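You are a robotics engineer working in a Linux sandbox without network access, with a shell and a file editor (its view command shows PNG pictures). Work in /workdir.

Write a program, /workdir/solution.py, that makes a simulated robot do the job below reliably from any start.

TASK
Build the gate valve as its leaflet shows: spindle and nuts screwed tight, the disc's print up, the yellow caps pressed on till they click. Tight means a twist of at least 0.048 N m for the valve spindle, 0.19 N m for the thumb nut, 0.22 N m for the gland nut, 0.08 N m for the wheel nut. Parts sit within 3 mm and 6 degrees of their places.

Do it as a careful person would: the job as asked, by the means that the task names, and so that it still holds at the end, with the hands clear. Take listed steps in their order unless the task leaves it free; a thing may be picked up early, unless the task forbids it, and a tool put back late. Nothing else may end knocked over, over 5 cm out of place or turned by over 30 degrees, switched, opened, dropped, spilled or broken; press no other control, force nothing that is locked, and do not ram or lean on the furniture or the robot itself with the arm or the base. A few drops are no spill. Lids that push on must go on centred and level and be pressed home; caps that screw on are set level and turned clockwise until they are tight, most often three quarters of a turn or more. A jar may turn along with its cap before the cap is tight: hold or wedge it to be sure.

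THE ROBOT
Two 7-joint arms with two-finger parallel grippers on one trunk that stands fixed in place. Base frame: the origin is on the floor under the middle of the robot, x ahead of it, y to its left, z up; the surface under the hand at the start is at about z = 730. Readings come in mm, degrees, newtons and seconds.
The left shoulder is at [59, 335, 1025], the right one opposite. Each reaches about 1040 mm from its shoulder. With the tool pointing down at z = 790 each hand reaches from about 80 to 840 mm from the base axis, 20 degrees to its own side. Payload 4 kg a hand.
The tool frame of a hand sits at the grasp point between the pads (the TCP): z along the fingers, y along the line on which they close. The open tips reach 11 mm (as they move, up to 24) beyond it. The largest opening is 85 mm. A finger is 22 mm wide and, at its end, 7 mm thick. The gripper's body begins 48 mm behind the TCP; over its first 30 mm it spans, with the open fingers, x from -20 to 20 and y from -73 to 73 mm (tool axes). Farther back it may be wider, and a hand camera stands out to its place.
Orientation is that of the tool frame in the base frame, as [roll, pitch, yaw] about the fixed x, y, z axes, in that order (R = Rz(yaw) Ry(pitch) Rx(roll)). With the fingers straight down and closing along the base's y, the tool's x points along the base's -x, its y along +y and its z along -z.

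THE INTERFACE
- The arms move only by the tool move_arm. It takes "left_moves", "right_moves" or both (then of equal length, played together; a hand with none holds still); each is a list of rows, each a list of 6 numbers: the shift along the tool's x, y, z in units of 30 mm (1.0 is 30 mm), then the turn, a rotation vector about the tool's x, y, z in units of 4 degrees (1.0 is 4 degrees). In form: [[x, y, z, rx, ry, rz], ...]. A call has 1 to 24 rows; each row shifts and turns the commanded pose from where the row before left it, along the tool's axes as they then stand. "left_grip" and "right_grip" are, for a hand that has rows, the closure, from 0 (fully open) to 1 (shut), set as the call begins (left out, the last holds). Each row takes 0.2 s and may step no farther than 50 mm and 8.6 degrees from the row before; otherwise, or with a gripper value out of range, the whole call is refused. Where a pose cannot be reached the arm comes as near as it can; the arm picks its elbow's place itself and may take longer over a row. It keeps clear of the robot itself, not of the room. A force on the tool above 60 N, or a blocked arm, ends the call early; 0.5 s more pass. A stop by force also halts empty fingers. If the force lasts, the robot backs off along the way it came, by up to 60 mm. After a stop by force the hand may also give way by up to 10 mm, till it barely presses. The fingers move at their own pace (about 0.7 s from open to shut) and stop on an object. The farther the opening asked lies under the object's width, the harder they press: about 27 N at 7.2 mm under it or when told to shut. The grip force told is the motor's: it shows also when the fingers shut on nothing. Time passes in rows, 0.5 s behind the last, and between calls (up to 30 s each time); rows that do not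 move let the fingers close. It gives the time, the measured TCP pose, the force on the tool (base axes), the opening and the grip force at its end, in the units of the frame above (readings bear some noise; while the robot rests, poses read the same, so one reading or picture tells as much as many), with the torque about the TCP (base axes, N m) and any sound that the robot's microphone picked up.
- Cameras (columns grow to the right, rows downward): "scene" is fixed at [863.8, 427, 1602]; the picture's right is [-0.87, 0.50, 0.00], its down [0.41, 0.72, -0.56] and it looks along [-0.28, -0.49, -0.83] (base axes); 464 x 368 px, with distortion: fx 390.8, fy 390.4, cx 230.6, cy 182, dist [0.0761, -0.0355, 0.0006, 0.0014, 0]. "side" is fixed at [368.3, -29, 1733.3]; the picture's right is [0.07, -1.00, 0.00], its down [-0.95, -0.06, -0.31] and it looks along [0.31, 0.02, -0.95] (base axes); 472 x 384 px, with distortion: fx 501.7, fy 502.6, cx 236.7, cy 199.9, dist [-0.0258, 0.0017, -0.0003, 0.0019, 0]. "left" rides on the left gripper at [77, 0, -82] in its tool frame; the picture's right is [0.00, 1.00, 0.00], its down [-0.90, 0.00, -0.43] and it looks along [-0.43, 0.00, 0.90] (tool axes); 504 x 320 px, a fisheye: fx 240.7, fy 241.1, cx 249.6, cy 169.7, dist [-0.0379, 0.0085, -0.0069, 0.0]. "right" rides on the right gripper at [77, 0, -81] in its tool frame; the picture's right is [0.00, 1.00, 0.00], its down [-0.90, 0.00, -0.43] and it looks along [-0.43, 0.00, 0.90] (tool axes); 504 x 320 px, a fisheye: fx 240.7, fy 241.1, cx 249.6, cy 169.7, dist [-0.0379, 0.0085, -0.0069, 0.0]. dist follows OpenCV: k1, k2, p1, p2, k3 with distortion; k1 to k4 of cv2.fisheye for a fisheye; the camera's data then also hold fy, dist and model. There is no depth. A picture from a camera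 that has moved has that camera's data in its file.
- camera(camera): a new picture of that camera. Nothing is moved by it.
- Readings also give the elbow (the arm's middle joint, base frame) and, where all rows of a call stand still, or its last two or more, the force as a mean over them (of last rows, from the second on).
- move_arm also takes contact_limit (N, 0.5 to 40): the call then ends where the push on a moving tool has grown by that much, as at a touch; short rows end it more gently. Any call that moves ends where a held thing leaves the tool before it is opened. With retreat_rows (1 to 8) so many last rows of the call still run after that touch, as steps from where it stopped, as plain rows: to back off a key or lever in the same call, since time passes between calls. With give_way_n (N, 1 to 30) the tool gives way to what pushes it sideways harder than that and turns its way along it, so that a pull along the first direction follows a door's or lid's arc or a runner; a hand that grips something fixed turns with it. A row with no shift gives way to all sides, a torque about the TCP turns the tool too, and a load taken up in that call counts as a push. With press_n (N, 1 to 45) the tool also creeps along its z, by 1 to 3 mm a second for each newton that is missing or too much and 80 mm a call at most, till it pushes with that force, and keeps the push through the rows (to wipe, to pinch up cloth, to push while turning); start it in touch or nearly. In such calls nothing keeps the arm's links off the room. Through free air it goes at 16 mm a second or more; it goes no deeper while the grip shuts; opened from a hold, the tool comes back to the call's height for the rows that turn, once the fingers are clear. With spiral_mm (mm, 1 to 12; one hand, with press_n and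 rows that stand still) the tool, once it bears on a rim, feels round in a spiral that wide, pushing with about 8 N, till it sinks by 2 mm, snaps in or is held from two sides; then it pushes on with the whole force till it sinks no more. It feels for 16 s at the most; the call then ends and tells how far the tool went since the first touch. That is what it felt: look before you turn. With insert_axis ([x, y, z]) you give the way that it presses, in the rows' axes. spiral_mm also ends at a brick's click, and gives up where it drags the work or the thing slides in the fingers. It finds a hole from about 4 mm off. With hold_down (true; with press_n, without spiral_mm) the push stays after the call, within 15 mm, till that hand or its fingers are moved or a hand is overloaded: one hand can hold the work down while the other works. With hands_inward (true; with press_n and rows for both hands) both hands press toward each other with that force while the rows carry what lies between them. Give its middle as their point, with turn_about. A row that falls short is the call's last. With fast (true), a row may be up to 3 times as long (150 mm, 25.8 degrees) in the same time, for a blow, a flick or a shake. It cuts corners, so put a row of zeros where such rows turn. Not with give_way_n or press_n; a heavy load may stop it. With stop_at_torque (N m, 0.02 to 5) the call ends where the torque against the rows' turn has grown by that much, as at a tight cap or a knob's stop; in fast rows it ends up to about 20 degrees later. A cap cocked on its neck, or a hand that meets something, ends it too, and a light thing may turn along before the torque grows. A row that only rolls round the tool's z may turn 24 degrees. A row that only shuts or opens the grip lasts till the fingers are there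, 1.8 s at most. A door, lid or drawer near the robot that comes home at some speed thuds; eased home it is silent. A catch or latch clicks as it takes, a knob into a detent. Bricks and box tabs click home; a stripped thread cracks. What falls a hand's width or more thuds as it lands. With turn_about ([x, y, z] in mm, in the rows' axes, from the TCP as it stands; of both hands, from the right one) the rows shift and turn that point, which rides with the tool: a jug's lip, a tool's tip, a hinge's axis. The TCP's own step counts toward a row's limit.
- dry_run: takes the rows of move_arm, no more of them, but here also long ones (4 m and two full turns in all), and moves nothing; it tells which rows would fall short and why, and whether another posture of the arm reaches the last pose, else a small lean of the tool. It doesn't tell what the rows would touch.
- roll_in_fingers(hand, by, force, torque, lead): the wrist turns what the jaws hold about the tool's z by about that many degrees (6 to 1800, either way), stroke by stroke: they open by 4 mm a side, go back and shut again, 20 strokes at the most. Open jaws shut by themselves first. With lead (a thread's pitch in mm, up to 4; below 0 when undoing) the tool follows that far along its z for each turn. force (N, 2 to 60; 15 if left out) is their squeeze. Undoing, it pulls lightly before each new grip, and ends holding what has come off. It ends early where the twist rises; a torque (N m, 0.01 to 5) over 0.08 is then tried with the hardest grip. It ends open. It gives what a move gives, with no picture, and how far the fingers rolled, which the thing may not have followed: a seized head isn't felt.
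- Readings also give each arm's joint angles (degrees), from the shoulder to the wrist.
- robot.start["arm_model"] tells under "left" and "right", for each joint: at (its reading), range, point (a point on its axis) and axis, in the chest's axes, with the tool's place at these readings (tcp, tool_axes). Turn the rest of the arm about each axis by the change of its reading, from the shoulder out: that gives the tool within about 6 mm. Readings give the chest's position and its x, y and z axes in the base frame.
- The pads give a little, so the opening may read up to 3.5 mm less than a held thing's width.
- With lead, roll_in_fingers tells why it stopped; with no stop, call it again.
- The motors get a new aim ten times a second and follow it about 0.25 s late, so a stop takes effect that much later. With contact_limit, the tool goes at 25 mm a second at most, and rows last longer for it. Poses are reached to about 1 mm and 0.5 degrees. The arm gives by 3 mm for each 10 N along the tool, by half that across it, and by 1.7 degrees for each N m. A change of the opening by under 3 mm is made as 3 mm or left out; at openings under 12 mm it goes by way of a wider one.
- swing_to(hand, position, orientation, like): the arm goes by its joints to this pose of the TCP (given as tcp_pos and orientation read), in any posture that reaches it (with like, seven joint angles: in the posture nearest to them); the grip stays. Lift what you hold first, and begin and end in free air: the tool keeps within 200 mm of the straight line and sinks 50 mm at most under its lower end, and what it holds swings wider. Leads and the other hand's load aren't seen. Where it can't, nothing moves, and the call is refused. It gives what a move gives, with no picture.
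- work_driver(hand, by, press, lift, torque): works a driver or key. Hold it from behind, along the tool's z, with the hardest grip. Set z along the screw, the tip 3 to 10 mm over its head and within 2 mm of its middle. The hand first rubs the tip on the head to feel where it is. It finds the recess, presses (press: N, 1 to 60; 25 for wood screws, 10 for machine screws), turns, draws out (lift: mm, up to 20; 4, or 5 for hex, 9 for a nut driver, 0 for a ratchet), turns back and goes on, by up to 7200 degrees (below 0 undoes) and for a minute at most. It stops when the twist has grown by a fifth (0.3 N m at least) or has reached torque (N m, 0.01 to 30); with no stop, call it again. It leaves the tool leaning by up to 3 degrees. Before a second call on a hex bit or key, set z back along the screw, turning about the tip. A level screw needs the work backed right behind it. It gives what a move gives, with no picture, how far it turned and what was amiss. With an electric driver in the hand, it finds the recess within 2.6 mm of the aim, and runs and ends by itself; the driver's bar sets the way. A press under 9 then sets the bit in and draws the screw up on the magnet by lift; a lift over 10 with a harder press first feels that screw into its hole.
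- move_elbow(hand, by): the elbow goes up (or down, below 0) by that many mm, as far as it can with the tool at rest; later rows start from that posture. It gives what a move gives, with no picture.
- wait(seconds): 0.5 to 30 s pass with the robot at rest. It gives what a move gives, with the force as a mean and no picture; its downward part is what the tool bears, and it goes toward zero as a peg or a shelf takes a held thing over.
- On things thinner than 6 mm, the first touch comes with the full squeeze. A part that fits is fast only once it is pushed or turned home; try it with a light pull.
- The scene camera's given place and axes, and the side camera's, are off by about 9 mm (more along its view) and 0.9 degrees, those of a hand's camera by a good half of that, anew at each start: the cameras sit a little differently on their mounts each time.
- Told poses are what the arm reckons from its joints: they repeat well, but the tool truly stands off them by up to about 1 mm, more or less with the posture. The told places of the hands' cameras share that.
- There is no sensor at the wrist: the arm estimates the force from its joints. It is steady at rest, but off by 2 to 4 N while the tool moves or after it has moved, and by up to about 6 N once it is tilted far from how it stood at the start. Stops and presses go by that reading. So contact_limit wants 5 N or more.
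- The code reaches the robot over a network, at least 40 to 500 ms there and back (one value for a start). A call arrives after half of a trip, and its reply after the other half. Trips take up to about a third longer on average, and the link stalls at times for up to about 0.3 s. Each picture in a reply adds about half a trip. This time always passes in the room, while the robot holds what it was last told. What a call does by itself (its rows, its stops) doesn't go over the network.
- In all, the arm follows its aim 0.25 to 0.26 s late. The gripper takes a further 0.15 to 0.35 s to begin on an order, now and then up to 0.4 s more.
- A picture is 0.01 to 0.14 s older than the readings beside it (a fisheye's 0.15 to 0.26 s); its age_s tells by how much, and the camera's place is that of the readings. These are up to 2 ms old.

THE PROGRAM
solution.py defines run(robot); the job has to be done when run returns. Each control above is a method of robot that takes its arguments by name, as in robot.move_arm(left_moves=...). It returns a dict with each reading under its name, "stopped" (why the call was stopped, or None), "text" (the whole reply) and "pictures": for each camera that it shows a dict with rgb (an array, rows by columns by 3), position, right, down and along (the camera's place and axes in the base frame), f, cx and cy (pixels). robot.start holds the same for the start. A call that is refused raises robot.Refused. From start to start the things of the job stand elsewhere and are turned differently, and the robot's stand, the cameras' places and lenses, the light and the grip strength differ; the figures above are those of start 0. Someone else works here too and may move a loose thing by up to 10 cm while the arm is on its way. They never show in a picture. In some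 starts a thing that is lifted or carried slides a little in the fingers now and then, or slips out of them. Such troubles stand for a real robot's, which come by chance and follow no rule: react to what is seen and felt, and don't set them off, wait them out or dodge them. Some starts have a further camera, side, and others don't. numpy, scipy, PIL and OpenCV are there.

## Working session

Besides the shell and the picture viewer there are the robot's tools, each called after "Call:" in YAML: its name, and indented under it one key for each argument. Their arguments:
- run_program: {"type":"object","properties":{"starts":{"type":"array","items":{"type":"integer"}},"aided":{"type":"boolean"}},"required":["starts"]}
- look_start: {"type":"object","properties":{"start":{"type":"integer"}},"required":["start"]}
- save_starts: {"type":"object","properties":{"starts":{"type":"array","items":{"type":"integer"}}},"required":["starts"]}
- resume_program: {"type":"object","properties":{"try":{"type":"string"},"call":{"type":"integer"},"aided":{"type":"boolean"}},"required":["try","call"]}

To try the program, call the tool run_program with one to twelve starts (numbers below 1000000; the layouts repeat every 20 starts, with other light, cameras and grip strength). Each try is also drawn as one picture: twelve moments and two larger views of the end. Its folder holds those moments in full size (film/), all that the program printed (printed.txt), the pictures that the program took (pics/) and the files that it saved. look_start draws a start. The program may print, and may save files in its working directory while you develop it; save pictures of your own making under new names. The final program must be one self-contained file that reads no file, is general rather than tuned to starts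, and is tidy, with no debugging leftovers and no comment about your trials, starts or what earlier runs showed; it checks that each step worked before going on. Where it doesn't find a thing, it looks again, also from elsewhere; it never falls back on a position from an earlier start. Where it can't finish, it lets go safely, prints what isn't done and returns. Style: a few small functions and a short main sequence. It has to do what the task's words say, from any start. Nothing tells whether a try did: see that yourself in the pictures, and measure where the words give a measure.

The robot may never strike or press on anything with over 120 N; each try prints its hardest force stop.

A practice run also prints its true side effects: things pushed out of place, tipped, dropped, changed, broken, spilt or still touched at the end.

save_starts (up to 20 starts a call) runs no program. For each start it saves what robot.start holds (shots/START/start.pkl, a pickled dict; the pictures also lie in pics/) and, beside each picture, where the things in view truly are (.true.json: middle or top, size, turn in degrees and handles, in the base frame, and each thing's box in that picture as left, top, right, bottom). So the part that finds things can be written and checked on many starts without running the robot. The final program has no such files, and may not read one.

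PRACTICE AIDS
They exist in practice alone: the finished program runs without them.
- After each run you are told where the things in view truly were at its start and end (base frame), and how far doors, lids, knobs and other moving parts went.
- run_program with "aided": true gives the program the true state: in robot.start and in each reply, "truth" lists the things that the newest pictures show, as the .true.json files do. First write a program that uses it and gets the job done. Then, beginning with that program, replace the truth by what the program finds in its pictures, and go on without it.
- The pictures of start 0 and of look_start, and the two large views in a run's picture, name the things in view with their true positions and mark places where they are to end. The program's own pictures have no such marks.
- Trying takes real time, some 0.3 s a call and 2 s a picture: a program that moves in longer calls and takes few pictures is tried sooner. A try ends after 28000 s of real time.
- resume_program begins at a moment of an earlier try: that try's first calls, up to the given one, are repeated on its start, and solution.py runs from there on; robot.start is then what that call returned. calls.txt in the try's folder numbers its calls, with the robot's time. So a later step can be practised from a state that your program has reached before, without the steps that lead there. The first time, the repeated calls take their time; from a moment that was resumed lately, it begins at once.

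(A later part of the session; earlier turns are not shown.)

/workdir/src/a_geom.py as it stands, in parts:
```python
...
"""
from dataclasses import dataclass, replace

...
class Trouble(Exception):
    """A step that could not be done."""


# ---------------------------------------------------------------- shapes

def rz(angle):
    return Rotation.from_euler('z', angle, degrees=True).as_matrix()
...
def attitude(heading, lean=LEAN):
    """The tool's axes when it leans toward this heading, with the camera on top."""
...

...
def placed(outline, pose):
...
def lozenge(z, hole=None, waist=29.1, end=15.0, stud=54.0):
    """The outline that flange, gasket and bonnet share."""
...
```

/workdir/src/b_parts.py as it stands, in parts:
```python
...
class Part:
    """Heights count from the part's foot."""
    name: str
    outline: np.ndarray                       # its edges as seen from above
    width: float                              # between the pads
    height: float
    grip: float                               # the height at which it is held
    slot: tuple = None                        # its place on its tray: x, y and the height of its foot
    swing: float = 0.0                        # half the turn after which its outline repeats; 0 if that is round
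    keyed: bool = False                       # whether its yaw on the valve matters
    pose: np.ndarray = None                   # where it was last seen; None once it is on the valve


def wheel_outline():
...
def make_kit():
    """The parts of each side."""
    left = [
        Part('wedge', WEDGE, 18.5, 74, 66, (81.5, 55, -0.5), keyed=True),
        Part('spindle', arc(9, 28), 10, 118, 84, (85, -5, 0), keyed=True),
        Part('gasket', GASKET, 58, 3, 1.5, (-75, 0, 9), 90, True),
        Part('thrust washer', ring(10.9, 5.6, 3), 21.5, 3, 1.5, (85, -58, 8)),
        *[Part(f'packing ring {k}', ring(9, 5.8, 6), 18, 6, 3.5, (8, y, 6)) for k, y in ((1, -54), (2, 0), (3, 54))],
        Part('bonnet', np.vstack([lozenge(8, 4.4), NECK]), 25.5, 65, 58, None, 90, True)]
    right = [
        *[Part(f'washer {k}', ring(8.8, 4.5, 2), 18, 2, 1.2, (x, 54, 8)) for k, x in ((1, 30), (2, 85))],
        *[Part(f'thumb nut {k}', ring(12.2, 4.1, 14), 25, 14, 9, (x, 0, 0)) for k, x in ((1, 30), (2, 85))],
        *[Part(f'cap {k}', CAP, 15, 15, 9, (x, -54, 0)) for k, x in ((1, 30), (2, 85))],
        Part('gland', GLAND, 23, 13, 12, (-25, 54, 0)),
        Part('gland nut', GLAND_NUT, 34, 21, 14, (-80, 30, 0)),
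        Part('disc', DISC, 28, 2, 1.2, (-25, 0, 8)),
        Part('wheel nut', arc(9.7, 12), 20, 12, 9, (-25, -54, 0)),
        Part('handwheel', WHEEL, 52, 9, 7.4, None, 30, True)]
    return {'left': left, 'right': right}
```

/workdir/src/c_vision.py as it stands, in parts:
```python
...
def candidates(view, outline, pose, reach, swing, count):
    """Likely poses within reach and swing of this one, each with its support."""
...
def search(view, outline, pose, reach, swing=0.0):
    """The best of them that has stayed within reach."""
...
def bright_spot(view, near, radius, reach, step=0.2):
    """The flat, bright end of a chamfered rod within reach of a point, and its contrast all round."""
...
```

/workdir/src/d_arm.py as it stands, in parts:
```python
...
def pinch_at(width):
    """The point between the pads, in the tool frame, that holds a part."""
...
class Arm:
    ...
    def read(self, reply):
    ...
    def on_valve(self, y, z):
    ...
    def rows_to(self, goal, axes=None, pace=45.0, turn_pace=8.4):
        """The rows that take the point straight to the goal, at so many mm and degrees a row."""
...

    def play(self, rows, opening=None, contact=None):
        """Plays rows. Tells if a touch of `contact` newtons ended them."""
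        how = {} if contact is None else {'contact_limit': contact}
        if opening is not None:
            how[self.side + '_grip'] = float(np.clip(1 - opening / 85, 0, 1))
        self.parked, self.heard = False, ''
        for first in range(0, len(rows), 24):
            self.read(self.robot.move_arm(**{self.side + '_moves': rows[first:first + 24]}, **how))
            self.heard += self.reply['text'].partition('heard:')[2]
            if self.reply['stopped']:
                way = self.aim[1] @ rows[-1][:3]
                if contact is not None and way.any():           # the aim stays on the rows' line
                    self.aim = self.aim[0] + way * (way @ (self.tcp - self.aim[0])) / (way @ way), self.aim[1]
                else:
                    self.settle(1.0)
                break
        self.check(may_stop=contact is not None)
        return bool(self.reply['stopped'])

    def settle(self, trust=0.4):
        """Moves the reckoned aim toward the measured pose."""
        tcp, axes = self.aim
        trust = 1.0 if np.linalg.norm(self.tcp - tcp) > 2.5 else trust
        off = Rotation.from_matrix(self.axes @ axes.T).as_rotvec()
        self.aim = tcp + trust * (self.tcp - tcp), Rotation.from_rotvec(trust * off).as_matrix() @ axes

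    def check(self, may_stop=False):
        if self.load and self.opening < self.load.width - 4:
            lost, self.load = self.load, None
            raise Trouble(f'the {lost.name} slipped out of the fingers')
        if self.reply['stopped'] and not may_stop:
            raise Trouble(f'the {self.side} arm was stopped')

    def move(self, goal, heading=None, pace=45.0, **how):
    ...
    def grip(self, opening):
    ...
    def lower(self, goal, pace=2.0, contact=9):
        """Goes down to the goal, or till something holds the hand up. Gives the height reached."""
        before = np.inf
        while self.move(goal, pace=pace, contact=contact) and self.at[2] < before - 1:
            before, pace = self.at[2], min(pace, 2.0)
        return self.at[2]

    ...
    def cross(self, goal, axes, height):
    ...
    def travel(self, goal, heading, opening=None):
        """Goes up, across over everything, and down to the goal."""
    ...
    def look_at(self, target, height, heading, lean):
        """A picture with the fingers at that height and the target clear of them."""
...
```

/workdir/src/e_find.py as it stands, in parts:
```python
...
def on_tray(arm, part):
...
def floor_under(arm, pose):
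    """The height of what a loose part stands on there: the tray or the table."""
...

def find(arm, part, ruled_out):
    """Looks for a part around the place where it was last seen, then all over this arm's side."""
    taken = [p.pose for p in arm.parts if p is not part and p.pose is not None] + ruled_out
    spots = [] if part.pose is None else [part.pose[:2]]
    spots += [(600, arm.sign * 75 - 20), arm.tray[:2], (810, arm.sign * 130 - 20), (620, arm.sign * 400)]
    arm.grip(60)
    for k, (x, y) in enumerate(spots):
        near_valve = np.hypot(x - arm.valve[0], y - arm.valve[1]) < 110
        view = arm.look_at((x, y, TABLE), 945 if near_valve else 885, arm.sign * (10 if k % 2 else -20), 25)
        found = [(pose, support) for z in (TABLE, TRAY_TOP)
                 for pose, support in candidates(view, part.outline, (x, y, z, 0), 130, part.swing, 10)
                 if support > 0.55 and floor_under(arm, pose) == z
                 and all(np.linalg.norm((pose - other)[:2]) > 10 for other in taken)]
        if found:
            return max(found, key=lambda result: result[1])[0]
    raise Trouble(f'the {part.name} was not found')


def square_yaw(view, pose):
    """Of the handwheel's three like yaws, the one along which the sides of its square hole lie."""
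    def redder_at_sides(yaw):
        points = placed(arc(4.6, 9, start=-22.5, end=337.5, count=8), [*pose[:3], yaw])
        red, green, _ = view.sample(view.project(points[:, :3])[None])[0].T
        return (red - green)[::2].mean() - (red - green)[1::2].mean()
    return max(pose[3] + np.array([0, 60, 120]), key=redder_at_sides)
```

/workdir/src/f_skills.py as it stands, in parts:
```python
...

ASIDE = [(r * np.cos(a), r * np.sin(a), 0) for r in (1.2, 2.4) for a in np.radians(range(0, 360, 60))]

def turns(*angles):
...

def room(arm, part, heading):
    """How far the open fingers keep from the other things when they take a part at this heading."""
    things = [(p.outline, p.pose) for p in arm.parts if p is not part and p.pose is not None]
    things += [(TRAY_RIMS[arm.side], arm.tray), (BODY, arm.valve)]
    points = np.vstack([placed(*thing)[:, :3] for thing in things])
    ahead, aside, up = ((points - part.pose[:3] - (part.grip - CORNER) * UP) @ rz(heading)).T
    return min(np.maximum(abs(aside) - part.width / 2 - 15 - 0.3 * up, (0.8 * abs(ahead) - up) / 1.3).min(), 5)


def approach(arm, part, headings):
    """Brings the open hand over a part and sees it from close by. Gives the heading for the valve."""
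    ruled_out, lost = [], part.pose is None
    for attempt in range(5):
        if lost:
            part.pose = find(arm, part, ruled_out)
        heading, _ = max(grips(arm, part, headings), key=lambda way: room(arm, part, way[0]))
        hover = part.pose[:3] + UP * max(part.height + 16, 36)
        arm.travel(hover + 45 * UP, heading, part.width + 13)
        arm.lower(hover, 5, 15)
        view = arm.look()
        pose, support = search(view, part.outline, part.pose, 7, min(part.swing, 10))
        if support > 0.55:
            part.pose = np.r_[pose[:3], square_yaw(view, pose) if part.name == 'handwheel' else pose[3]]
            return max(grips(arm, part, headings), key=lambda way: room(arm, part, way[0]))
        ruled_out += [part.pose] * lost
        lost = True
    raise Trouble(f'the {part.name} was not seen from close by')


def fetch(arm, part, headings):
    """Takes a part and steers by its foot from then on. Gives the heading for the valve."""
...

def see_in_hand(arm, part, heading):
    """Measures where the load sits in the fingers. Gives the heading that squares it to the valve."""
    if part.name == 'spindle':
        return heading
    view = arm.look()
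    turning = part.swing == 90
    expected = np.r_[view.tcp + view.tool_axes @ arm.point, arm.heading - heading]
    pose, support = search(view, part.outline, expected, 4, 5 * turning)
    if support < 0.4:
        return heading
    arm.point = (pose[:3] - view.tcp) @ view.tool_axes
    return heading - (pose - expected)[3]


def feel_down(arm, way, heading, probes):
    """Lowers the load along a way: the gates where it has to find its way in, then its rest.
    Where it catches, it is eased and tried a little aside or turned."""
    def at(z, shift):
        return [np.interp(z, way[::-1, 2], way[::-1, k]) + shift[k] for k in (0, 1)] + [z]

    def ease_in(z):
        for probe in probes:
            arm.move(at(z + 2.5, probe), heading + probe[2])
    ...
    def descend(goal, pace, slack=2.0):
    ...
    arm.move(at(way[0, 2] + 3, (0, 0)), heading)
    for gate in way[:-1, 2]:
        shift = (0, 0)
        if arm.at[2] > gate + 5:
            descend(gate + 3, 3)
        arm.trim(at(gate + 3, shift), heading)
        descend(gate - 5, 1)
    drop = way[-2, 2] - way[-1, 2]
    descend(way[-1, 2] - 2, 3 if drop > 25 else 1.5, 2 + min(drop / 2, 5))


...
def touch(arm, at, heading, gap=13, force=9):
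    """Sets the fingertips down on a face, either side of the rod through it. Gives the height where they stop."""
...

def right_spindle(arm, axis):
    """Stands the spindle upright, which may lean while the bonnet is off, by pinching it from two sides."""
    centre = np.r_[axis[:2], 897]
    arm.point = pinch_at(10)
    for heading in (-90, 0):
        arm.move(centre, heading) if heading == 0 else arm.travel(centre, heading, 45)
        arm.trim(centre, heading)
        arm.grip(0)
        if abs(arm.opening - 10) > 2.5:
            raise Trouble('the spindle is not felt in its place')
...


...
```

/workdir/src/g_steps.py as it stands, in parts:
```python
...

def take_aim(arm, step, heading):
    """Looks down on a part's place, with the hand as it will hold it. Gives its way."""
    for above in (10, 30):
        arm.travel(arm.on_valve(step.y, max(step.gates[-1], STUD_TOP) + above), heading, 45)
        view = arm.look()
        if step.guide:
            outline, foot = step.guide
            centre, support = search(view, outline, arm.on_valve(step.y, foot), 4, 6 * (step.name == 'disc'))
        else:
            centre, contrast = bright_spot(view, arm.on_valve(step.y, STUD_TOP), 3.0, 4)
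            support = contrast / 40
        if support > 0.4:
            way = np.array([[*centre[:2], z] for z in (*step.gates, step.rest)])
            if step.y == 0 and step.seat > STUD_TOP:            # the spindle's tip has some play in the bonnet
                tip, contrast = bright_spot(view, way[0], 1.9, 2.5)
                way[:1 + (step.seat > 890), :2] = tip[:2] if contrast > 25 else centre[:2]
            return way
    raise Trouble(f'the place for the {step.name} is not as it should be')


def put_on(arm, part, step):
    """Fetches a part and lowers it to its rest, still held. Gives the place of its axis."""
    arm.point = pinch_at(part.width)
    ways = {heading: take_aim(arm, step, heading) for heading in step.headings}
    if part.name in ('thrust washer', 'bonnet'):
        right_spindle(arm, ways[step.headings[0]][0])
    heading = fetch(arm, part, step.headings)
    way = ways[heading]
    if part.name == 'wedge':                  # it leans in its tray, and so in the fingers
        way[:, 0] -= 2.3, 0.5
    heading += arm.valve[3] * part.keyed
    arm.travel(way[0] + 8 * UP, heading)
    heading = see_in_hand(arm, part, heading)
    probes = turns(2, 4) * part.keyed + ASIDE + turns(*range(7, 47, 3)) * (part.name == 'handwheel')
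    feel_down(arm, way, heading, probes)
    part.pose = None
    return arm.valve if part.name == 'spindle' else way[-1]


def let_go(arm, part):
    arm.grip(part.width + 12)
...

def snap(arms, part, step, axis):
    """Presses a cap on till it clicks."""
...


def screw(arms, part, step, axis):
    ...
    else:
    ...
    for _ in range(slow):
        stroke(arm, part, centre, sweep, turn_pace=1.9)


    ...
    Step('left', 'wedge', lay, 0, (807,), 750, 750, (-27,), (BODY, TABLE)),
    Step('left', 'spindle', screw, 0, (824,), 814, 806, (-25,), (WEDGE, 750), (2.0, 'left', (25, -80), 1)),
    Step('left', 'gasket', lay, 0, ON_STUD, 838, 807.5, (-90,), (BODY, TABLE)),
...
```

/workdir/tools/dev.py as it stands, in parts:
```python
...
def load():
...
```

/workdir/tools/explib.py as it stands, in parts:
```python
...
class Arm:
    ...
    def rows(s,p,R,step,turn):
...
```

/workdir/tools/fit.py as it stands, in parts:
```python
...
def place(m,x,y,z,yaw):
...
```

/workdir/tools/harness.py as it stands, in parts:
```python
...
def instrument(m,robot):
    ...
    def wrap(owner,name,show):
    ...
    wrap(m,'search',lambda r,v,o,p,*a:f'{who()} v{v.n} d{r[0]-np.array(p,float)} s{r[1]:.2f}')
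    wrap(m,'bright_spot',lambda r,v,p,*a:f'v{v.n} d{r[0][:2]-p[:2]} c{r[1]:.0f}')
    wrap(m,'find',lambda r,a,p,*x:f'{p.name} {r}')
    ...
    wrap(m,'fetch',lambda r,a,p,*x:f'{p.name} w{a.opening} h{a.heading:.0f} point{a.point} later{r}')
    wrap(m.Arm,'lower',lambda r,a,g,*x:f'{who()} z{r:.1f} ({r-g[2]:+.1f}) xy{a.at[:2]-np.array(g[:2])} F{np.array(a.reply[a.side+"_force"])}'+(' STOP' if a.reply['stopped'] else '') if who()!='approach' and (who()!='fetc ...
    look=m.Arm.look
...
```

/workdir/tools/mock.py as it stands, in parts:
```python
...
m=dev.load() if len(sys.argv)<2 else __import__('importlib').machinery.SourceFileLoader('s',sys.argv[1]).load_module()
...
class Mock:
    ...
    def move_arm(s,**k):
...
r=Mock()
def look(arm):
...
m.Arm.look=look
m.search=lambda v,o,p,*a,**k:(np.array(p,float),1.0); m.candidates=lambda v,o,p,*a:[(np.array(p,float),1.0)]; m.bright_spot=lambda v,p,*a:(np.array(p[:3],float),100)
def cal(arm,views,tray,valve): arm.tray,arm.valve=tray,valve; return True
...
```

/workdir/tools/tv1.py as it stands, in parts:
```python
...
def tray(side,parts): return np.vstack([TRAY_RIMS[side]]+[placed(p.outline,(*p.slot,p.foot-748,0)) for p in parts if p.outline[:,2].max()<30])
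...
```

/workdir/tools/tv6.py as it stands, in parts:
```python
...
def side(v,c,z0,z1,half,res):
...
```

View /workdir/view/m.png

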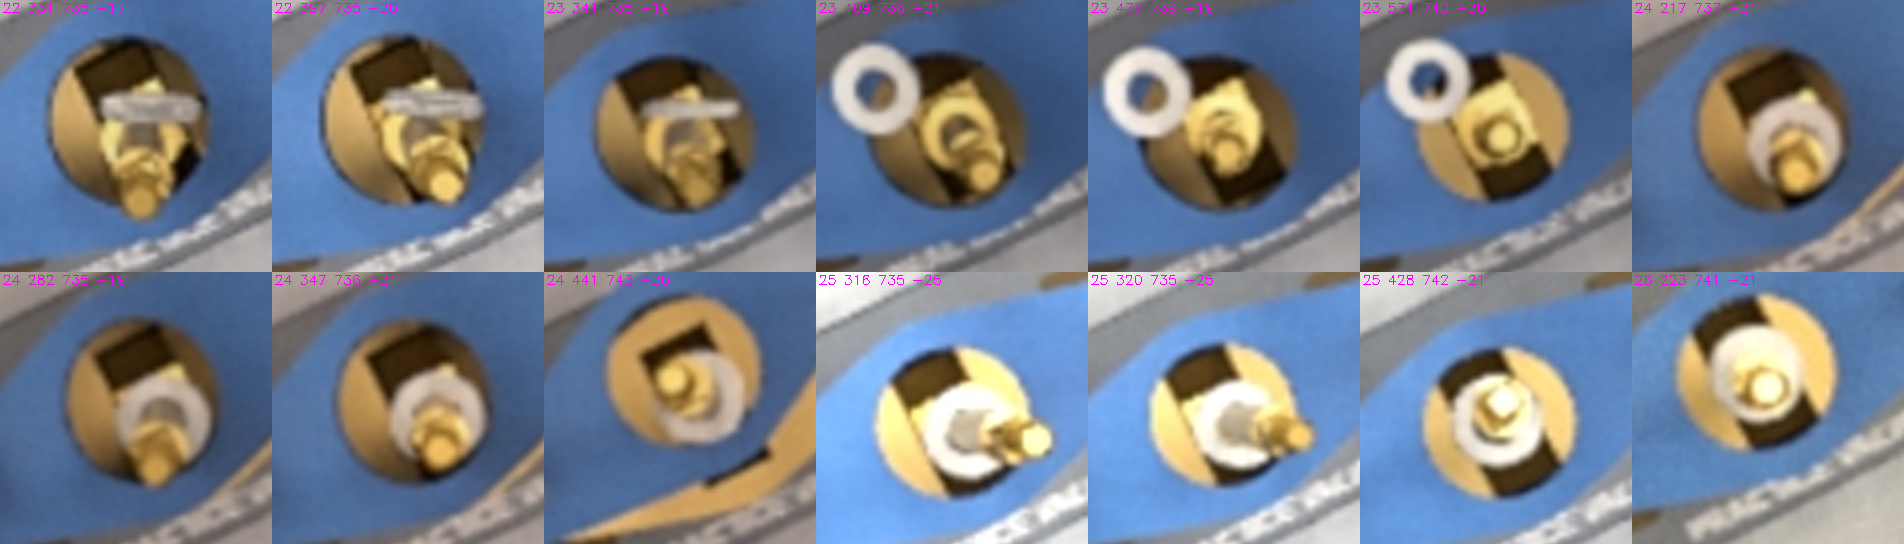

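```bash
cd /workdir && cat runs/03[57]_*/trace.txt | awk '/====/{k=$4} /search approach/{s=substr($NF,2); if(s<0.8) printf "%s:%s ",k,s}'; echo; python3 - <<'E'
def sub(path,a,b):
    s=open(path).read(); assert s.count(a)==1,(path,a,s.count(a)); open(path,'w').write(s.replace(a,b))
def between(path,a,b,new):
    s=open(path).read(); i=s.index(a); j=s.index(b,i) if b else len(s); open(path,'w').write(s[:i]+new+s[j:])
A,B,D,E,F,G=('src/'+x+'.py' for x in('a_geom','b_parts','d_arm','e_find','f_skills','g_steps'))
sub(A,'''    """A step that could not be done."""
''','''    """A step that could not be done."""


class Slipped(Trouble):
    """A part has left the fingers."""
''')
sub(B,'lozenge(8, 4.4)','lozenge(9.5, 4.4)')
between(D,'    def play(','    def settle','''    def play(self, rows, opening=None, **how):
        """Plays rows. Tells if a touch ended them."""
        if opening is not None:
            how[self.side + '_grip'] = float(np.clip(1 - opening / 85, 0, 1))
        self.parked, self.heard = False, ''
        for first in range(0, len(rows), 24):
            self.read(self.robot.move_arm(**{self.side + '_moves': rows[first:first + 24]}, **how))
            self.heard += self.reply['text'].partition('heard:')[2]
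            if self.reply['stopped']:
                way = self.aim[1] @ rows[-1][:3]
                if 'contact_limit' in how and way.any():        # the aim stays on the rows' line
                    self.aim = self.aim[0] + way * (way @ (self.tcp - self.aim[0])) / (way @ way), self.aim[1]
                else:
                    self.settle(1.0)
                break
        self.check(may_stop='contact_limit' in how)
        return bool(self.reply['stopped'])

''')
sub(D,'''        if self.load and self.opening < self.load.width - 4:
            lost, self.load = self.load, None
            raise Trouble(f'the {lost.name} slipped out of the fingers')''','''        if self.load and self.opening < 2:
            lost, self.load = self.load, None
            lost.fell_at = self.at
            raise Slipped(f'the {lost.name} slipped out of the fingers')''')
sub(D,'contact=contact) and','contact_limit=contact) and')
sub(B,'''None once it is on the valve
''','''None once it is on the valve
    fell_at: np.ndarray = None                # where it last left the fingers
''')
between(E,'def find(','def square_yaw','''def find(arm, part, ruled_out):
    """Looks for a part where it fell or was last seen, then all over this arm's side."""
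    taken = ruled_out + [p.pose for p in arm.parts if p is not part and p.pose is not None]
    taken += [on_tray(arm, p) for p in arm.parts if p.slot and p.slot[2] > 0]
    spots = [place[:2] for place in (part.fell_at, part.pose) if place is not None]
    spots += [(600, arm.sign * 75 - 20), arm.tray[:2], (810, arm.sign * 130 - 20), (620, arm.sign * 400)]
    arm.grip(60)
    found = []
    for k, (x, y) in enumerate(spots):
        near_valve = np.hypot(x - arm.valve[0], y - arm.valve[1]) < 110
        view = arm.look_at((x, y, TABLE), 945 if near_valve else 885, arm.sign * (10 if k % 2 else -20), 25)
        found += [(support, pose) for z in (TABLE, TRAY_TOP)
                  for pose, support in candidates(view, part.outline, (x, y, z, 0), 130, part.swing, 10)
                  if floor_under(arm, pose) == z and all(np.linalg.norm((pose - other)[:2]) > 10 for other in taken)
                  and (abs(pose - arm.valve)[:2] > (50, 130)).any()]
        support, pose = max(found, key=lambda result: result[0], default=(0, None))
        if support > (0.8 if k + 1 < len(spots) else 0.55):
            return pose
    raise Trouble(f'the {part.name} was not found')


''')
sub(F,'for r in (1.2, 2.4) for a','for r in (1.2, 2.4, 4) for a')
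between(F,'def room','def approach','''def room(arm, part, heading):
    """How far the open hand keeps from the other things when it takes a part at this heading."""
    things = [(p.outline, p.pose) for p in arm.parts if p is not part and p.pose is not None]
    things += [(TRAY_RIMS[arm.side], arm.tray), (BODY, arm.valve), (arc(12, SPINDLE_TOP - TABLE), arm.valve)]
    points = np.vstack([placed(*thing)[:, :3] for thing in things])
    ahead, aside, up = ((points - part.pose[:3] - (part.grip - CORNER) * UP) @ rz(heading)).T
    gaps = [abs(aside) - part.width / 2 - 15 - 0.3 * up, (0.8 * abs(ahead) - up) / 1.3, ahead - 40]
    return min(np.max(gaps, axis=0).min(), 5)


''')
sub(F,'''        hover = part.pose[:3] + UP * max(part.height + 16, 36)
''','''        if room(arm, part, heading) < -8:
            raise Trouble(f'the hand has no room at the {part.name}')
        hover = part.pose[:3] + UP * max(part.height + 16, 36)
''')
sub(F,'if support > 0.55:','if support > 0.68:')
between(F,'def see_in_hand','def feel_down','''def see_in_hand(arm, part, heading):
    """Measures where the load sits in the fingers. Gives the heading that squares it to the valve."""
    if abs(arm.opening - part.width) > 2.2:
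        raise Trouble(f'the {part.name} has slid in the fingers')
    if part.name == 'spindle':
        return heading
    view, long = arm.look(), part.swing == 90
    lowest = part.outline[part.outline[:, 2] < part.outline[:, 2].min() + 5]
    expected = np.r_[view.tcp + view.tool_axes @ arm.point, arm.heading - heading]
    pose, support = fit([view], lowest, expected, 'xy', (3, 2, 1.5))
    if long or support < 0.6:
        pose, support = search(view, lowest, expected, 9, 12 * long)
    if long:
        pose, support = fit([view], lowest, pose, 'xyzw', (5, 3, 2, 1.5))
    if support < 0.6:
        return heading
    arm.point = (pose[:3] - view.tcp) @ view.tool_axes
    return heading - (pose - expected)[3]


''')
sub(F,'''    descend(way[-1, 2] - 2, 3 if drop > 25 else 1.5, 2 + min(drop / 2, 5))
''','''    with suppress(Slipped):                   # from here it can only fall into its place
        descend(way[-1, 2] - 2, 3 if drop > 25 else 1.5, 2 + min(drop / 2, 5))
''')
sub(A,'from dataclasses','from contextlib import suppress\nfrom dataclasses')
between(F,'def right_spindle',None,'''def right_spindle(arm):
    """Stands the spindle upright, which may lean while the bonnet is off, by pinching it from two sides."""
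    centre = arm.on_valve(0, 897)
    arm.point = pinch_at(10)
    arm.travel(centre, -90, 45)
    for heading in (-90, 0):
        arm.move(centre, heading)
        arm.grip(0)
        if abs(arm.opening - 10) > 2.5:
            raise Trouble('the spindle is not felt in its place')
        arm.grip(36)


def stroke(arm, part, centre, sweep, sink=0.0, slow=False):
    """Grips a part, turns it clockwise about its upright axis, lets go and turns back."""
    pause, below = STILL * (4 if slow else 2), centre - sink * UP
    closing = arm.rows_to(centre, attitude(sweep[0])) + pause
    arm.play(closing + arm.rows_to(below, attitude(sweep[1]), turn_pace=2.5 if slow else 15), 0, fast=not slow)
    held = abs(arm.opening - part.width) < 2.5
    arm.play(pause + arm.rows_to(below, attitude(sweep[0]), turn_pace=21.5) + STILL, part.width + 9, fast=True)
    arm.settle(0.7)
    if not held:
        raise Trouble(f'the fingers lost the {part.name}')
''')
between(G,'def take_aim','def snap','''def take_aim(arm, step, heading):
    """Looks down on a part's place, with the hand as it will hold it. Gives its way."""
    for above in (10, 30):
        arm.travel(arm.on_valve(step.y, max(step.gates[-1], STUD_TOP) + above), heading, 45)
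        view = arm.look()
        if step.guide:
            outline, foot = step.guide
            centre, support = search(view, outline, arm.on_valve(step.y, foot), 4, 30 * (outline is WHEEL))
        else:
            centre, contrast = bright_spot(view, arm.on_valve(step.y, STUD_TOP), 3.0, 4)
            support = contrast / 40
        if support > 0.4:
            break
    else:
        raise Trouble(f'the place for the {step.name} is not as it should be')
    way = np.array([[*centre[:2], z] for z in (*step.gates, step.rest)])
    if step.gates[0] == SPINDLE_TOP:
        if step.gates[-1] < SPINDLE_TOP:
            arm.play(arm.rows_to(way[0] + 10 * UP) + STILL)
            view = arm.look()
        tip, contrast = bright_spot(view, way[0], 1.9, 2.5 if step.seat > STUD_TOP else 8)
        if contrast > 30:
            way[way[:, 2] > 890, :2] = tip[:2]
    return way


def put_on(arm, part, step):
    """Fetches a part and lowers it to its rest, still held. Gives the place of its axis."""
    if part.name in ('thrust washer', 'bonnet'):
        right_spindle(arm)
    arm.point = pinch_at(part.width)
    ways = {heading: take_aim(arm, step, heading) for heading in step.headings}
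    heading = fetch(arm, part, step.headings)
    way = ways[heading]
    if part.name == 'wedge':                  # it leans in its tray, and so in the fingers
        way[:, 0] -= 2.3, 0.5
    heading += arm.valve[3] * part.keyed
    arm.cross(way[0] - (35, 0, 0), attitude(heading), CRUISE)
    heading = see_in_hand(arm, part, heading)
    arm.travel(way[0] + 8 * UP, heading)
    probes = turns(2, 4) * part.keyed + ASIDE + turns(*range(7, 47, 3)) * (part.name == 'handwheel')
    feel_down(arm, way, heading, probes)
    part.pose = None
    return arm.valve if part.name == 'spindle' else way[-1]


def let_go(arm, part):
    arm.grip(part.width + 12)
    arm.point = pinch_at(part.width)


def check_seat(arm, part, step):
    """Sees from above that a part lies on its seat."""
    seat = arm.on_valve(step.y, step.seat)
    for above, aside in ((12, 0), (40, -20)):
        height = max(step.gates[0], step.seat + part.height, STUD_TOP) + above
        arm.play(arm.rows_to([*arm.at[:2], height]) + arm.rows_to([seat[0] + aside, seat[1], height]))
        if search(arm.look(), part.outline, seat, 3, min(part.swing, 30))[1] > 0.35:
            return
    raise Trouble(f'the {part.name} is not seen on its seat')


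def lay(arms, part, step, axis):
    let_go(arms[step.side], part)
    check_seat(arms[step.side], part, step)


def pack(arms, part, step, axis):
    """Lets a ring drop into the bonnet's neck, and pushes it in if it has stuck at the rim."""
    arm = arms[step.side]
    let_go(arm, part)
    if all(touch(arm, np.r_[axis[:2], NECK_TOP], heading, force=12) > NECK_TOP + 3 for heading in (-27, -90, 0, -60)):
        raise Trouble(f'the {part.name} sticks out of the neck')


''')
sub(G,'turn_pace=1.9)','slow=True)')
sub(G,"814, 806, (-25,)","814, 806, (0,)")
sub('tools/harness.py',"    wrap(m,'bright_spot'","    wrap(m,'fit',lambda r,v,o,p,*a:f'v{v[0].n} d{r[0]-np.array(p,float)} s{r[1]:.2f}' if who()=='see_in_hand' else '')\n    wrap(m,'bright_spot'")
sub('tools/harness.py',"lambda r,a,g,*x:f'{who()} z","lambda r,a,g,*x,**k:f'{who()} z")
sub('tools/mock.py',"m.candidates=","m.fit=lambda v,o,p,*a:(np.array(p,float),1.0); m.candidates=")
E
python3 tools/mock.py
```

```text
1:0.78 4:0.11 3:0.77 3:0.25 12:0.41 12:0.43 12:0.45 12:0.50 12:0.43 12:0.55 12:0.43 12:0.61 12:0.68 15:0.05 8:0.08 1:0.74 18:0.00 4:0.17 4:0.13 7:0.77 11:0.75 11:0.48 11:0.48 11:0.50 11:0.43 11:0.41 
wedge 42; spindle 170; gasket 40; thrust washer 52; bonnet 69; washer 1 45; washer 2 38; thumb nut 1 274; thumb nut 2 273; cap 1 50; cap 2 48; packing ring 1 51; packing ring 2 45; packing ring 3 45; gland 45; gland nut 202; handwheel 52; disc 36; wheel nut 222; 
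 1875.0000000001567 966 82
```

```bash
cd /workdir; ls; wc -l src/*.py; cat solution.py; cat harness.py
```

```text
pics
runs
shots
solution.py
src
start0
tools
view
   86 src/a_geom.py
   52 src/b_parts.py
  156 src/c_vision.py
  160 src/d_arm.py
   86 src/e_find.py
  165 src/f_skills.py
  204 src/g_steps.py
  909 total
import sys; sys.path.insert(0,'/workdir/tools')
import harness
def run(robot): harness.main(robot)cat: harness.py: No such file or directory
```

```bash
cd /workdir; cat src/a_geom.py src/b_parts.py src/c_vision.py
```

```text
"""Builds the gate valve of the leaflet.

The hand cameras find every part by fitting its edges, and are calibrated on the same edges at the start.
The valve stands beyond the reach of an upright hand, so the hands lean forward by just so much that each
camera looks straight down on what its fingers hold. Units: mm, degrees, newtons. A pose is (x, y, z, yaw).
"""
from contextlib import suppress
from dataclasses import dataclass, replace

import cv2
import numpy as np
from scipy.optimize import least_squares
from scipy.spatial.transform import Rotation

TABLE, TRAY_TOP = 730.0, 748.0
STUD_TOP, NECK_TOP, SPINDLE_TOP = 846.0, 875.5, 924.0
LEAN = 38.0                                   # of the tool, from the vertical
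UP = np.array([0.0, 0.0, 1.0])


class Trouble(Exception):
    """A step that could not be done."""


class Slipped(Trouble):
    """A part has left the fingers."""


# ---------------------------------------------------------------- shapes

def rz(angle):
    return Rotation.from_euler('z', angle, degrees=True).as_matrix()


def wrap(angle, period, middle=0.0):
    return (angle - middle + period / 2) % period - period / 2 + middle


def attitude(heading, lean=LEAN):
    """The tool's axes when it leans toward this heading, with the camera on top."""
    return rz(heading) @ Rotation.from_euler('y', -lean, degrees=True).as_matrix() @ np.diag([1.0, -1, -1])


def arc(radius, z, y=0.0, start=0.0, end=360.0, count=None):
    """Outlines are rows of a point and the edge's direction there."""
    count = count or int(np.clip(3 * radius, 16, 40))
    a = np.radians(start + (np.arange(count) + 0.5) / count * (end - start))
    return np.c_[radius * np.cos(a), y + radius * np.sin(a), np.full(count, z), -np.sin(a), np.cos(a), np.zeros(count)]


def line(p, q, count):
    p, q = np.array(p, float), np.array(q, float)
    along = np.linspace(0.12, 0.88, count)[:, None]
    return np.c_[p + (q - p) * along, np.tile((q - p) / np.linalg.norm(q - p), (count, 1))]


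def polygon(corners, z, count):
    return np.vstack([line((*p, z), (*q, z), count) for p, q in zip(corners, corners[1:] + corners[:1])])


def rectangle(half_x, half_y, z, count):
    return polygon([(half_x, half_y), (-half_x, half_y), (-half_x, -half_y), (half_x, -half_y)], z, count)


def placed(outline, pose):
    turn = rz(pose[3])
    return np.c_[outline[:, :3] @ turn.T + pose[:3], outline[:, 3:] @ turn.T]


def lozenge(z, hole=None, waist=29.1, end=15.0, stud=54.0):
    """The outline that flange, gasket and bonnet share."""
    a = np.arccos((waist - end) / stud)
    half = [arc(end, z, stud, 90 - np.degrees(a), 90 + np.degrees(a), 10)]
    for side in (1, -1):
        out = np.array([side * np.sin(a), np.cos(a), 0])
        half.append(line(out * waist + [0, 0, z], out * end + [0, stud, z], 10))
    if hole:
        half.append(arc(hole, z, stud, count=12))
    half = np.vstack(half)
    return np.vstack([half, placed(half, (0, 0, 0, 180))])


def ring(outer, inner, z):
    return np.vstack([arc(outer, z), arc(inner, z)])


# ---------------------------------------------------------------- the kit

@dataclass(eq=False)
class Part:
    """Heights count from the part's foot."""
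    name: str
    outline: np.ndarray                       # its edges as seen from above
    width: float                              # between the pads
    height: float
    grip: float                               # the height at which it is held
    slot: tuple = None                        # its place on its tray: x, y and the height of its foot
    swing: float = 0.0                        # half the turn after which its outline repeats; 0 if that is round
    keyed: bool = False                       # whether its yaw on the valve matters
    pose: np.ndarray = None                   # where it was last seen; None once it is on the valve
    fell_at: np.ndarray = None                # where it last left the fingers


def wheel_outline():
    sixth = np.vstack([line((25.2, -11, 4.5), (25.2, 11, 4.5), 8),
                       line((2.1, 9, 4.5), (2.1, 17, 4.5), 3), line((-2.1, 9, 4.5), (-2.1, 17, 4.5), 3)])
    return np.vstack([placed(sixth, (0, 0, 0, yaw)) for yaw in range(0, 360, 60)])


BODY = np.vstack([lozenge(76, waist=29.4, end=15.3, stud=54.4), rectangle(20.5, 10, 76, 6), rectangle(50.2, 130.8, 5, 14)])
WEDGE, NECK, GLAND = ring(9.1, 6, 74), ring(12.5, 9.6, 65), ring(11.2, 5.3, 13)
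GASKET = np.vstack([lozenge(3, 4.4), arc(20.4, 3)])
GLAND_NUT, WHEEL, DISC = ring(16.4, 6, 21), wheel_outline(), ring(13.8, 3.4, 2)
CAP = np.vstack([arc(7.5, 12), arc(4.1, 15)])
TRAY_RIMS = {'left': rectangle(124.7, 84.7, 0, 18), 'right': rectangle(109.7, 79.7, 0, 18)}


def make_kit():
    """The parts of each side."""
    left = [
        Part('wedge', WEDGE, 18.5, 74, 66, (81.5, 55, -0.5), keyed=True),
        Part('spindle', arc(9, 28), 10, 118, 84, (85, -5, 0), keyed=True),
        Part('gasket', GASKET, 58, 3, 1.5, (-75, 0, 9), 90, True),
        Part('thrust washer', ring(10.9, 5.6, 3), 21.5, 3, 1.5, (85, -58, 8)),
        *[Part(f'packing ring {k}', ring(9, 5.8, 6), 18, 6, 3.5, (8, y, 6)) for k, y in ((1, -54), (2, 0), (3, 54))],
        Part('bonnet', np.vstack([lozenge(9.5, 4.4), NECK]), 25.5, 65, 58, None, 90, True)]
    right = [
        *[Part(f'washer {k}', ring(8.8, 4.5, 2), 18, 2, 1.2, (x, 54, 8)) for k, x in ((1, 30), (2, 85))],
        *[Part(f'thumb nut {k}', ring(12.2, 4.1, 14), 25, 14, 9, (x, 0, 0)) for k, x in ((1, 30), (2, 85))],
        *[Part(f'cap {k}', CAP, 15, 15, 9, (x, -54, 0)) for k, x in ((1, 30), (2, 85))],
        Part('gland', GLAND, 23, 13, 12, (-25, 54, 0)),
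        Part('gland nut', GLAND_NUT, 34, 21, 14, (-80, 30, 0)),
        Part('disc', DISC, 28, 2, 1.2, (-25, 0, 8)),
        Part('wheel nut', arc(9.7, 12), 20, 12, 9, (-25, -54, 0)),
        Part('handwheel', WHEEL, 52, 9, 7.4, None, 30, True)]
    return {'left': left, 'right': right}


# ---------------------------------------------------------------- seeing

class View:
    """A hand camera's picture. `mount` is the camera's error on its mount: a shift and a rotation vector."""

    def __init__(self, picture, camera_in_tool, opening, mount):
        self.lens = picture
        self.rgb = picture['rgb'].astype(np.float32)
        self.told = np.array(picture['position'], float), np.array([picture[k] for k in ('right', 'down', 'along')])
        self.tool_axes = self.told[1].T @ camera_in_tool[1]
        self.tcp = self.told[0] - self.tool_axes @ camera_in_tool[0]
        self.remount(mount)
        self.clear = self.clear_of_fingers(opening)

    def remount(self, mount):
        position, axes = self.told
        self.position = position + mount[:3] @ axes
        self.axes = Rotation.from_rotvec(mount[3:], degrees=True).as_matrix().T @ axes

    def project(self, points):
        p = (points - self.position) @ self.axes.T
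        r = np.maximum(np.hypot(p[:, 0], p[:, 1]), 1e-9)
        angle, lens = np.minimum(np.arctan2(r, p[:, 2]), 1.4), self.lens
        scale = angle * np.polyval([*lens['dist'][::-1], 1], angle ** 2) / r
        return np.c_[lens['f'] * p[:, 0] * scale + lens['cx'], lens['fy'] * p[:, 1] * scale + lens['cy']]

    def clear_of_fingers(self, opening):
        """The mask of the pixels that show the room."""
        mask = np.zeros(self.rgb.shape[:2], np.uint8)
        cv2.circle(mask, (int(self.lens['cx']), int(self.lens['cy'])), int(self.lens['f']), 1, -1)
        y, tip = opening / 2, finger_tip(opening)
        pad = [(y, tip), (y + 7.5, tip), (y, tip - 38), (y + 14, tip - 38)]
        links = [(y, tip - 38), (y + 16, tip - 30), (y + 36, tip - 48), (70, -65), (70, -90), (0, -90), (0, -45)]
        for side in (1, -1):
            for section, half in ((pad, 11.0), (links, 15.0)):
                corners = np.array([(x, side * b, c) for b, c in section for x in (half, -half)])
                pixels = self.project(corners @ self.tool_axes.T + self.tcp)
                cv2.fillConvexPoly(mask, cv2.convexHull(pixels.round().astype(np.int32)), 0)
        return cv2.erode(mask, np.ones((5, 5)), borderValue=0)

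    def sample(self, pixels, image=None):
        pixels = pixels.astype(np.float32)
        if image is None:
            return cv2.remap(self.rgb, pixels[..., 0], pixels[..., 1], cv2.INTER_CUBIC)
        return cv2.remap(image, pixels[..., 0], pixels[..., 1], cv2.INTER_NEAREST)

    def edges(self, outline, reach):
        """For each outline point the picture's edge within reach: pixel, normal, distance, weight, in sight."""
        at = self.project(outline[:, :3])
        along = self.project(outline[:, :3] + 0.1 * outline[:, 3:]) - at
        along /= np.linalg.norm(along, axis=1, keepdims=True) + 1e-12
        normal = along[:, ::-1] * [1, -1]
        steps = np.arange(-reach - 1.0, reach + 1.01, 0.25)
        rays = at[:, None] + normal[:, None] * steps[:, None]
        profile = sum(self.sample(rays + k * along[:, None]) for k in (-0.8, 0, 0.8)) / 3
        slope, steps = np.linalg.norm(profile[:, 6:] - profile[:, :-6], axis=2), steps[3:-3]
        peak = (slope[:, 1:-1] >= slope[:, :-2]) & (slope[:, 1:-1] > slope[:, 2:])
        best = (peak * slope[:, 1:-1] * np.exp(-(steps[1:-1] / reach) ** 2)).argmax(1)
        rows = np.arange(len(at))
        before, top, after = (slope[rows, best + k] for k in range(3))
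        distance = steps[best + 1] + 0.125 * (before - after) / np.minimum(before - 2 * top + after, -1e-6)
        in_sight = self.sample(at[None], self.clear)[0] > 0
        weight = np.minimum(top / 50, 1) * (top > 12) * peak[rows, best] * in_sight
        distance = np.where(weight > 0, distance, 0)
        return at + normal * distance[:, None], normal, distance, weight, in_sight

    def support(self, outline, least=None):
        """The share of the outline that the picture bears out; 0 if little of it is in sight."""
        _, _, distance, weight, in_sight = self.edges(outline, 2.0)
        return ((weight > 0) & (abs(distance) < 0.9)).sum() / max(in_sight.sum(), least or len(outline) / 2)

    def plan(self, centre, cells, step, z):
        """The pixels of a square grid on the level z."""
        x, y = np.meshgrid(*[c + step * np.arange(-cells, cells + 1) for c in centre[:2]], indexing='ij')
        return self.project(np.c_[x.ravel(), y.ravel(), np.full(x.size, z)]).reshape(*x.shape, 2)

    def edge_field(self, centre, cells, step, z):
        """Edge directions on the level z, seen from above, as complex numbers of the doubled angle."""
        pixels = self.plan(centre, cells, step, z)
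        plan = self.sample(pixels)
        field = ((cv2.Sobel(plan, -1, 0, 1) + 1j * cv2.Sobel(plan, -1, 1, 0)) ** 2).sum(2)
        field *= self.sample(pixels, self.clear) / (abs(field) + 70.0 ** 2)
        return cv2.GaussianBlur(field.real, (0, 0), 0.9) + 1j * cv2.GaussianBlur(field.imag, (0, 0), 0.9)


def finger_tip(opening):
    return np.sqrt(57.5 ** 2 - (opening / 2 - 5.7) ** 2) - 33


def adjust(scene, start, reaches):
    """Moves the parameters till the (view, outline) pairs of scene(parameters) lie on the pictures' edges."""
    def misses(x):
        return np.concatenate([((view.project(outline[:, :3]) - pixel) * normal).sum(1) * weight
                               for (view, outline), (pixel, normal, _, weight, _) in zip(scene(x), found)]
                              + [0.03 * (x - start)])
    start = np.array(start, float)
    x = start
    for reach in reaches:
        found = [view.edges(outline, reach) for view, outline in scene(x)]
        x = x + least_squares(lambda d: misses(x + d), 0 * x, loss='cauchy', f_scale=max(0.3, reach / 6), max_nfev=6).x
    return x


def fit(views, outline, pose, free='xyw', reaches=(4, 2.5, 1.5)):
    """Refines a pose in x, y, z or yaw (w). Gives it with its support."""
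    chosen = np.eye(4)[['xyzw'.index(k) for k in free]]
    change = adjust(lambda d: [(v, placed(outline, pose + d @ chosen)) for v in views], np.zeros(len(free)), reaches)
    pose = pose + change @ chosen
    return pose, np.mean([v.support(placed(outline, pose)) for v in views])


def candidates(view, outline, pose, reach, swing, count):
    """Likely poses within reach and swing of this one, each with its support."""
    pose = np.array(pose, float)
    step = 1.2 * np.linalg.norm(view.position - pose[:3] - outline[:, 2].mean() * UP) / view.lens['f']
    size = np.hypot(outline[:, 0], outline[:, 1]).max()
    span, margin = int(reach / step) + 1, int(size / step) + 2
    levels = (outline[:, 2] / 4).round()
    fields = {k: view.edge_field(pose, span + margin, step, pose[2] + outline[levels == k, 2].mean())
              for k in set(levels)}
    yaws = pose[3] + np.linspace(-swing, swing, 2 * int(np.ceil(np.radians(swing) * size / step / 2)) + 1)
    scores = np.zeros((len(yaws), 2 * span + 1, 2 * span + 1), np.float32)
    for score, yaw in zip(scores, yaws):
        for level, (x, y, _, tx, ty, _) in zip(levels, placed(outline, (0, 0, 0, yaw))):
            i, j = margin + round(x / step), margin + round(y / step)
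            score -= (fields[level][i:i + 2 * span + 1, j:j + 2 * span + 1] * complex(tx, -ty) ** 2).real
    results = []
    for _ in range(count):
        k, i, j = np.unravel_index(scores.argmax(), scores.shape)
        guess = np.array([pose[0] + (i - span) * step, pose[1] + (j - span) * step, pose[2], yaws[k]])
        results.append(fit([view], outline, guess, 'xyw' if swing else 'xy', (3, 2, 1.5)))
        scores[:, max(i - 3, 0):i + 4, max(j - 3, 0):j + 4] = -np.inf
    return results


def search(view, outline, pose, reach, swing=0.0):
    """The best of them that has stayed within reach."""
    return max(((found, support * (np.linalg.norm(found - pose, np.inf) < reach + swing + 2))
                for found, support in candidates(view, outline, pose, reach, swing, 3)), key=lambda result: result[1])


def bright_spot(view, near, radius, reach, step=0.2):
    """The flat, bright end of a chamfered rod within reach of a point, and its contrast all round."""
    cells = int((reach + radius + 1) / step)
    grey = view.sample(view.plan(near, cells, step, near[2])).mean(2)

    def around(r):
        shifts = (arc(r, 0, count=12)[:, :2] / step).round().astype(int)
        return np.array([np.roll(grey, -shift, (0, 1)) for shift in shifts])
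    contrast = np.sort(around(radius - 0.7) - around(radius + 0.7), axis=0)[:6].mean(0)
    offsets = step * (np.indices(grey.shape) - cells)
    contrast = cv2.GaussianBlur(contrast, (0, 0), 1.0) * (np.hypot(*offsets) < reach)
    i, j = np.unravel_index(contrast.argmax(), grey.shape)
    return np.r_[near[:2] + offsets[:, i, j], near[2]], contrast[i, j]
```

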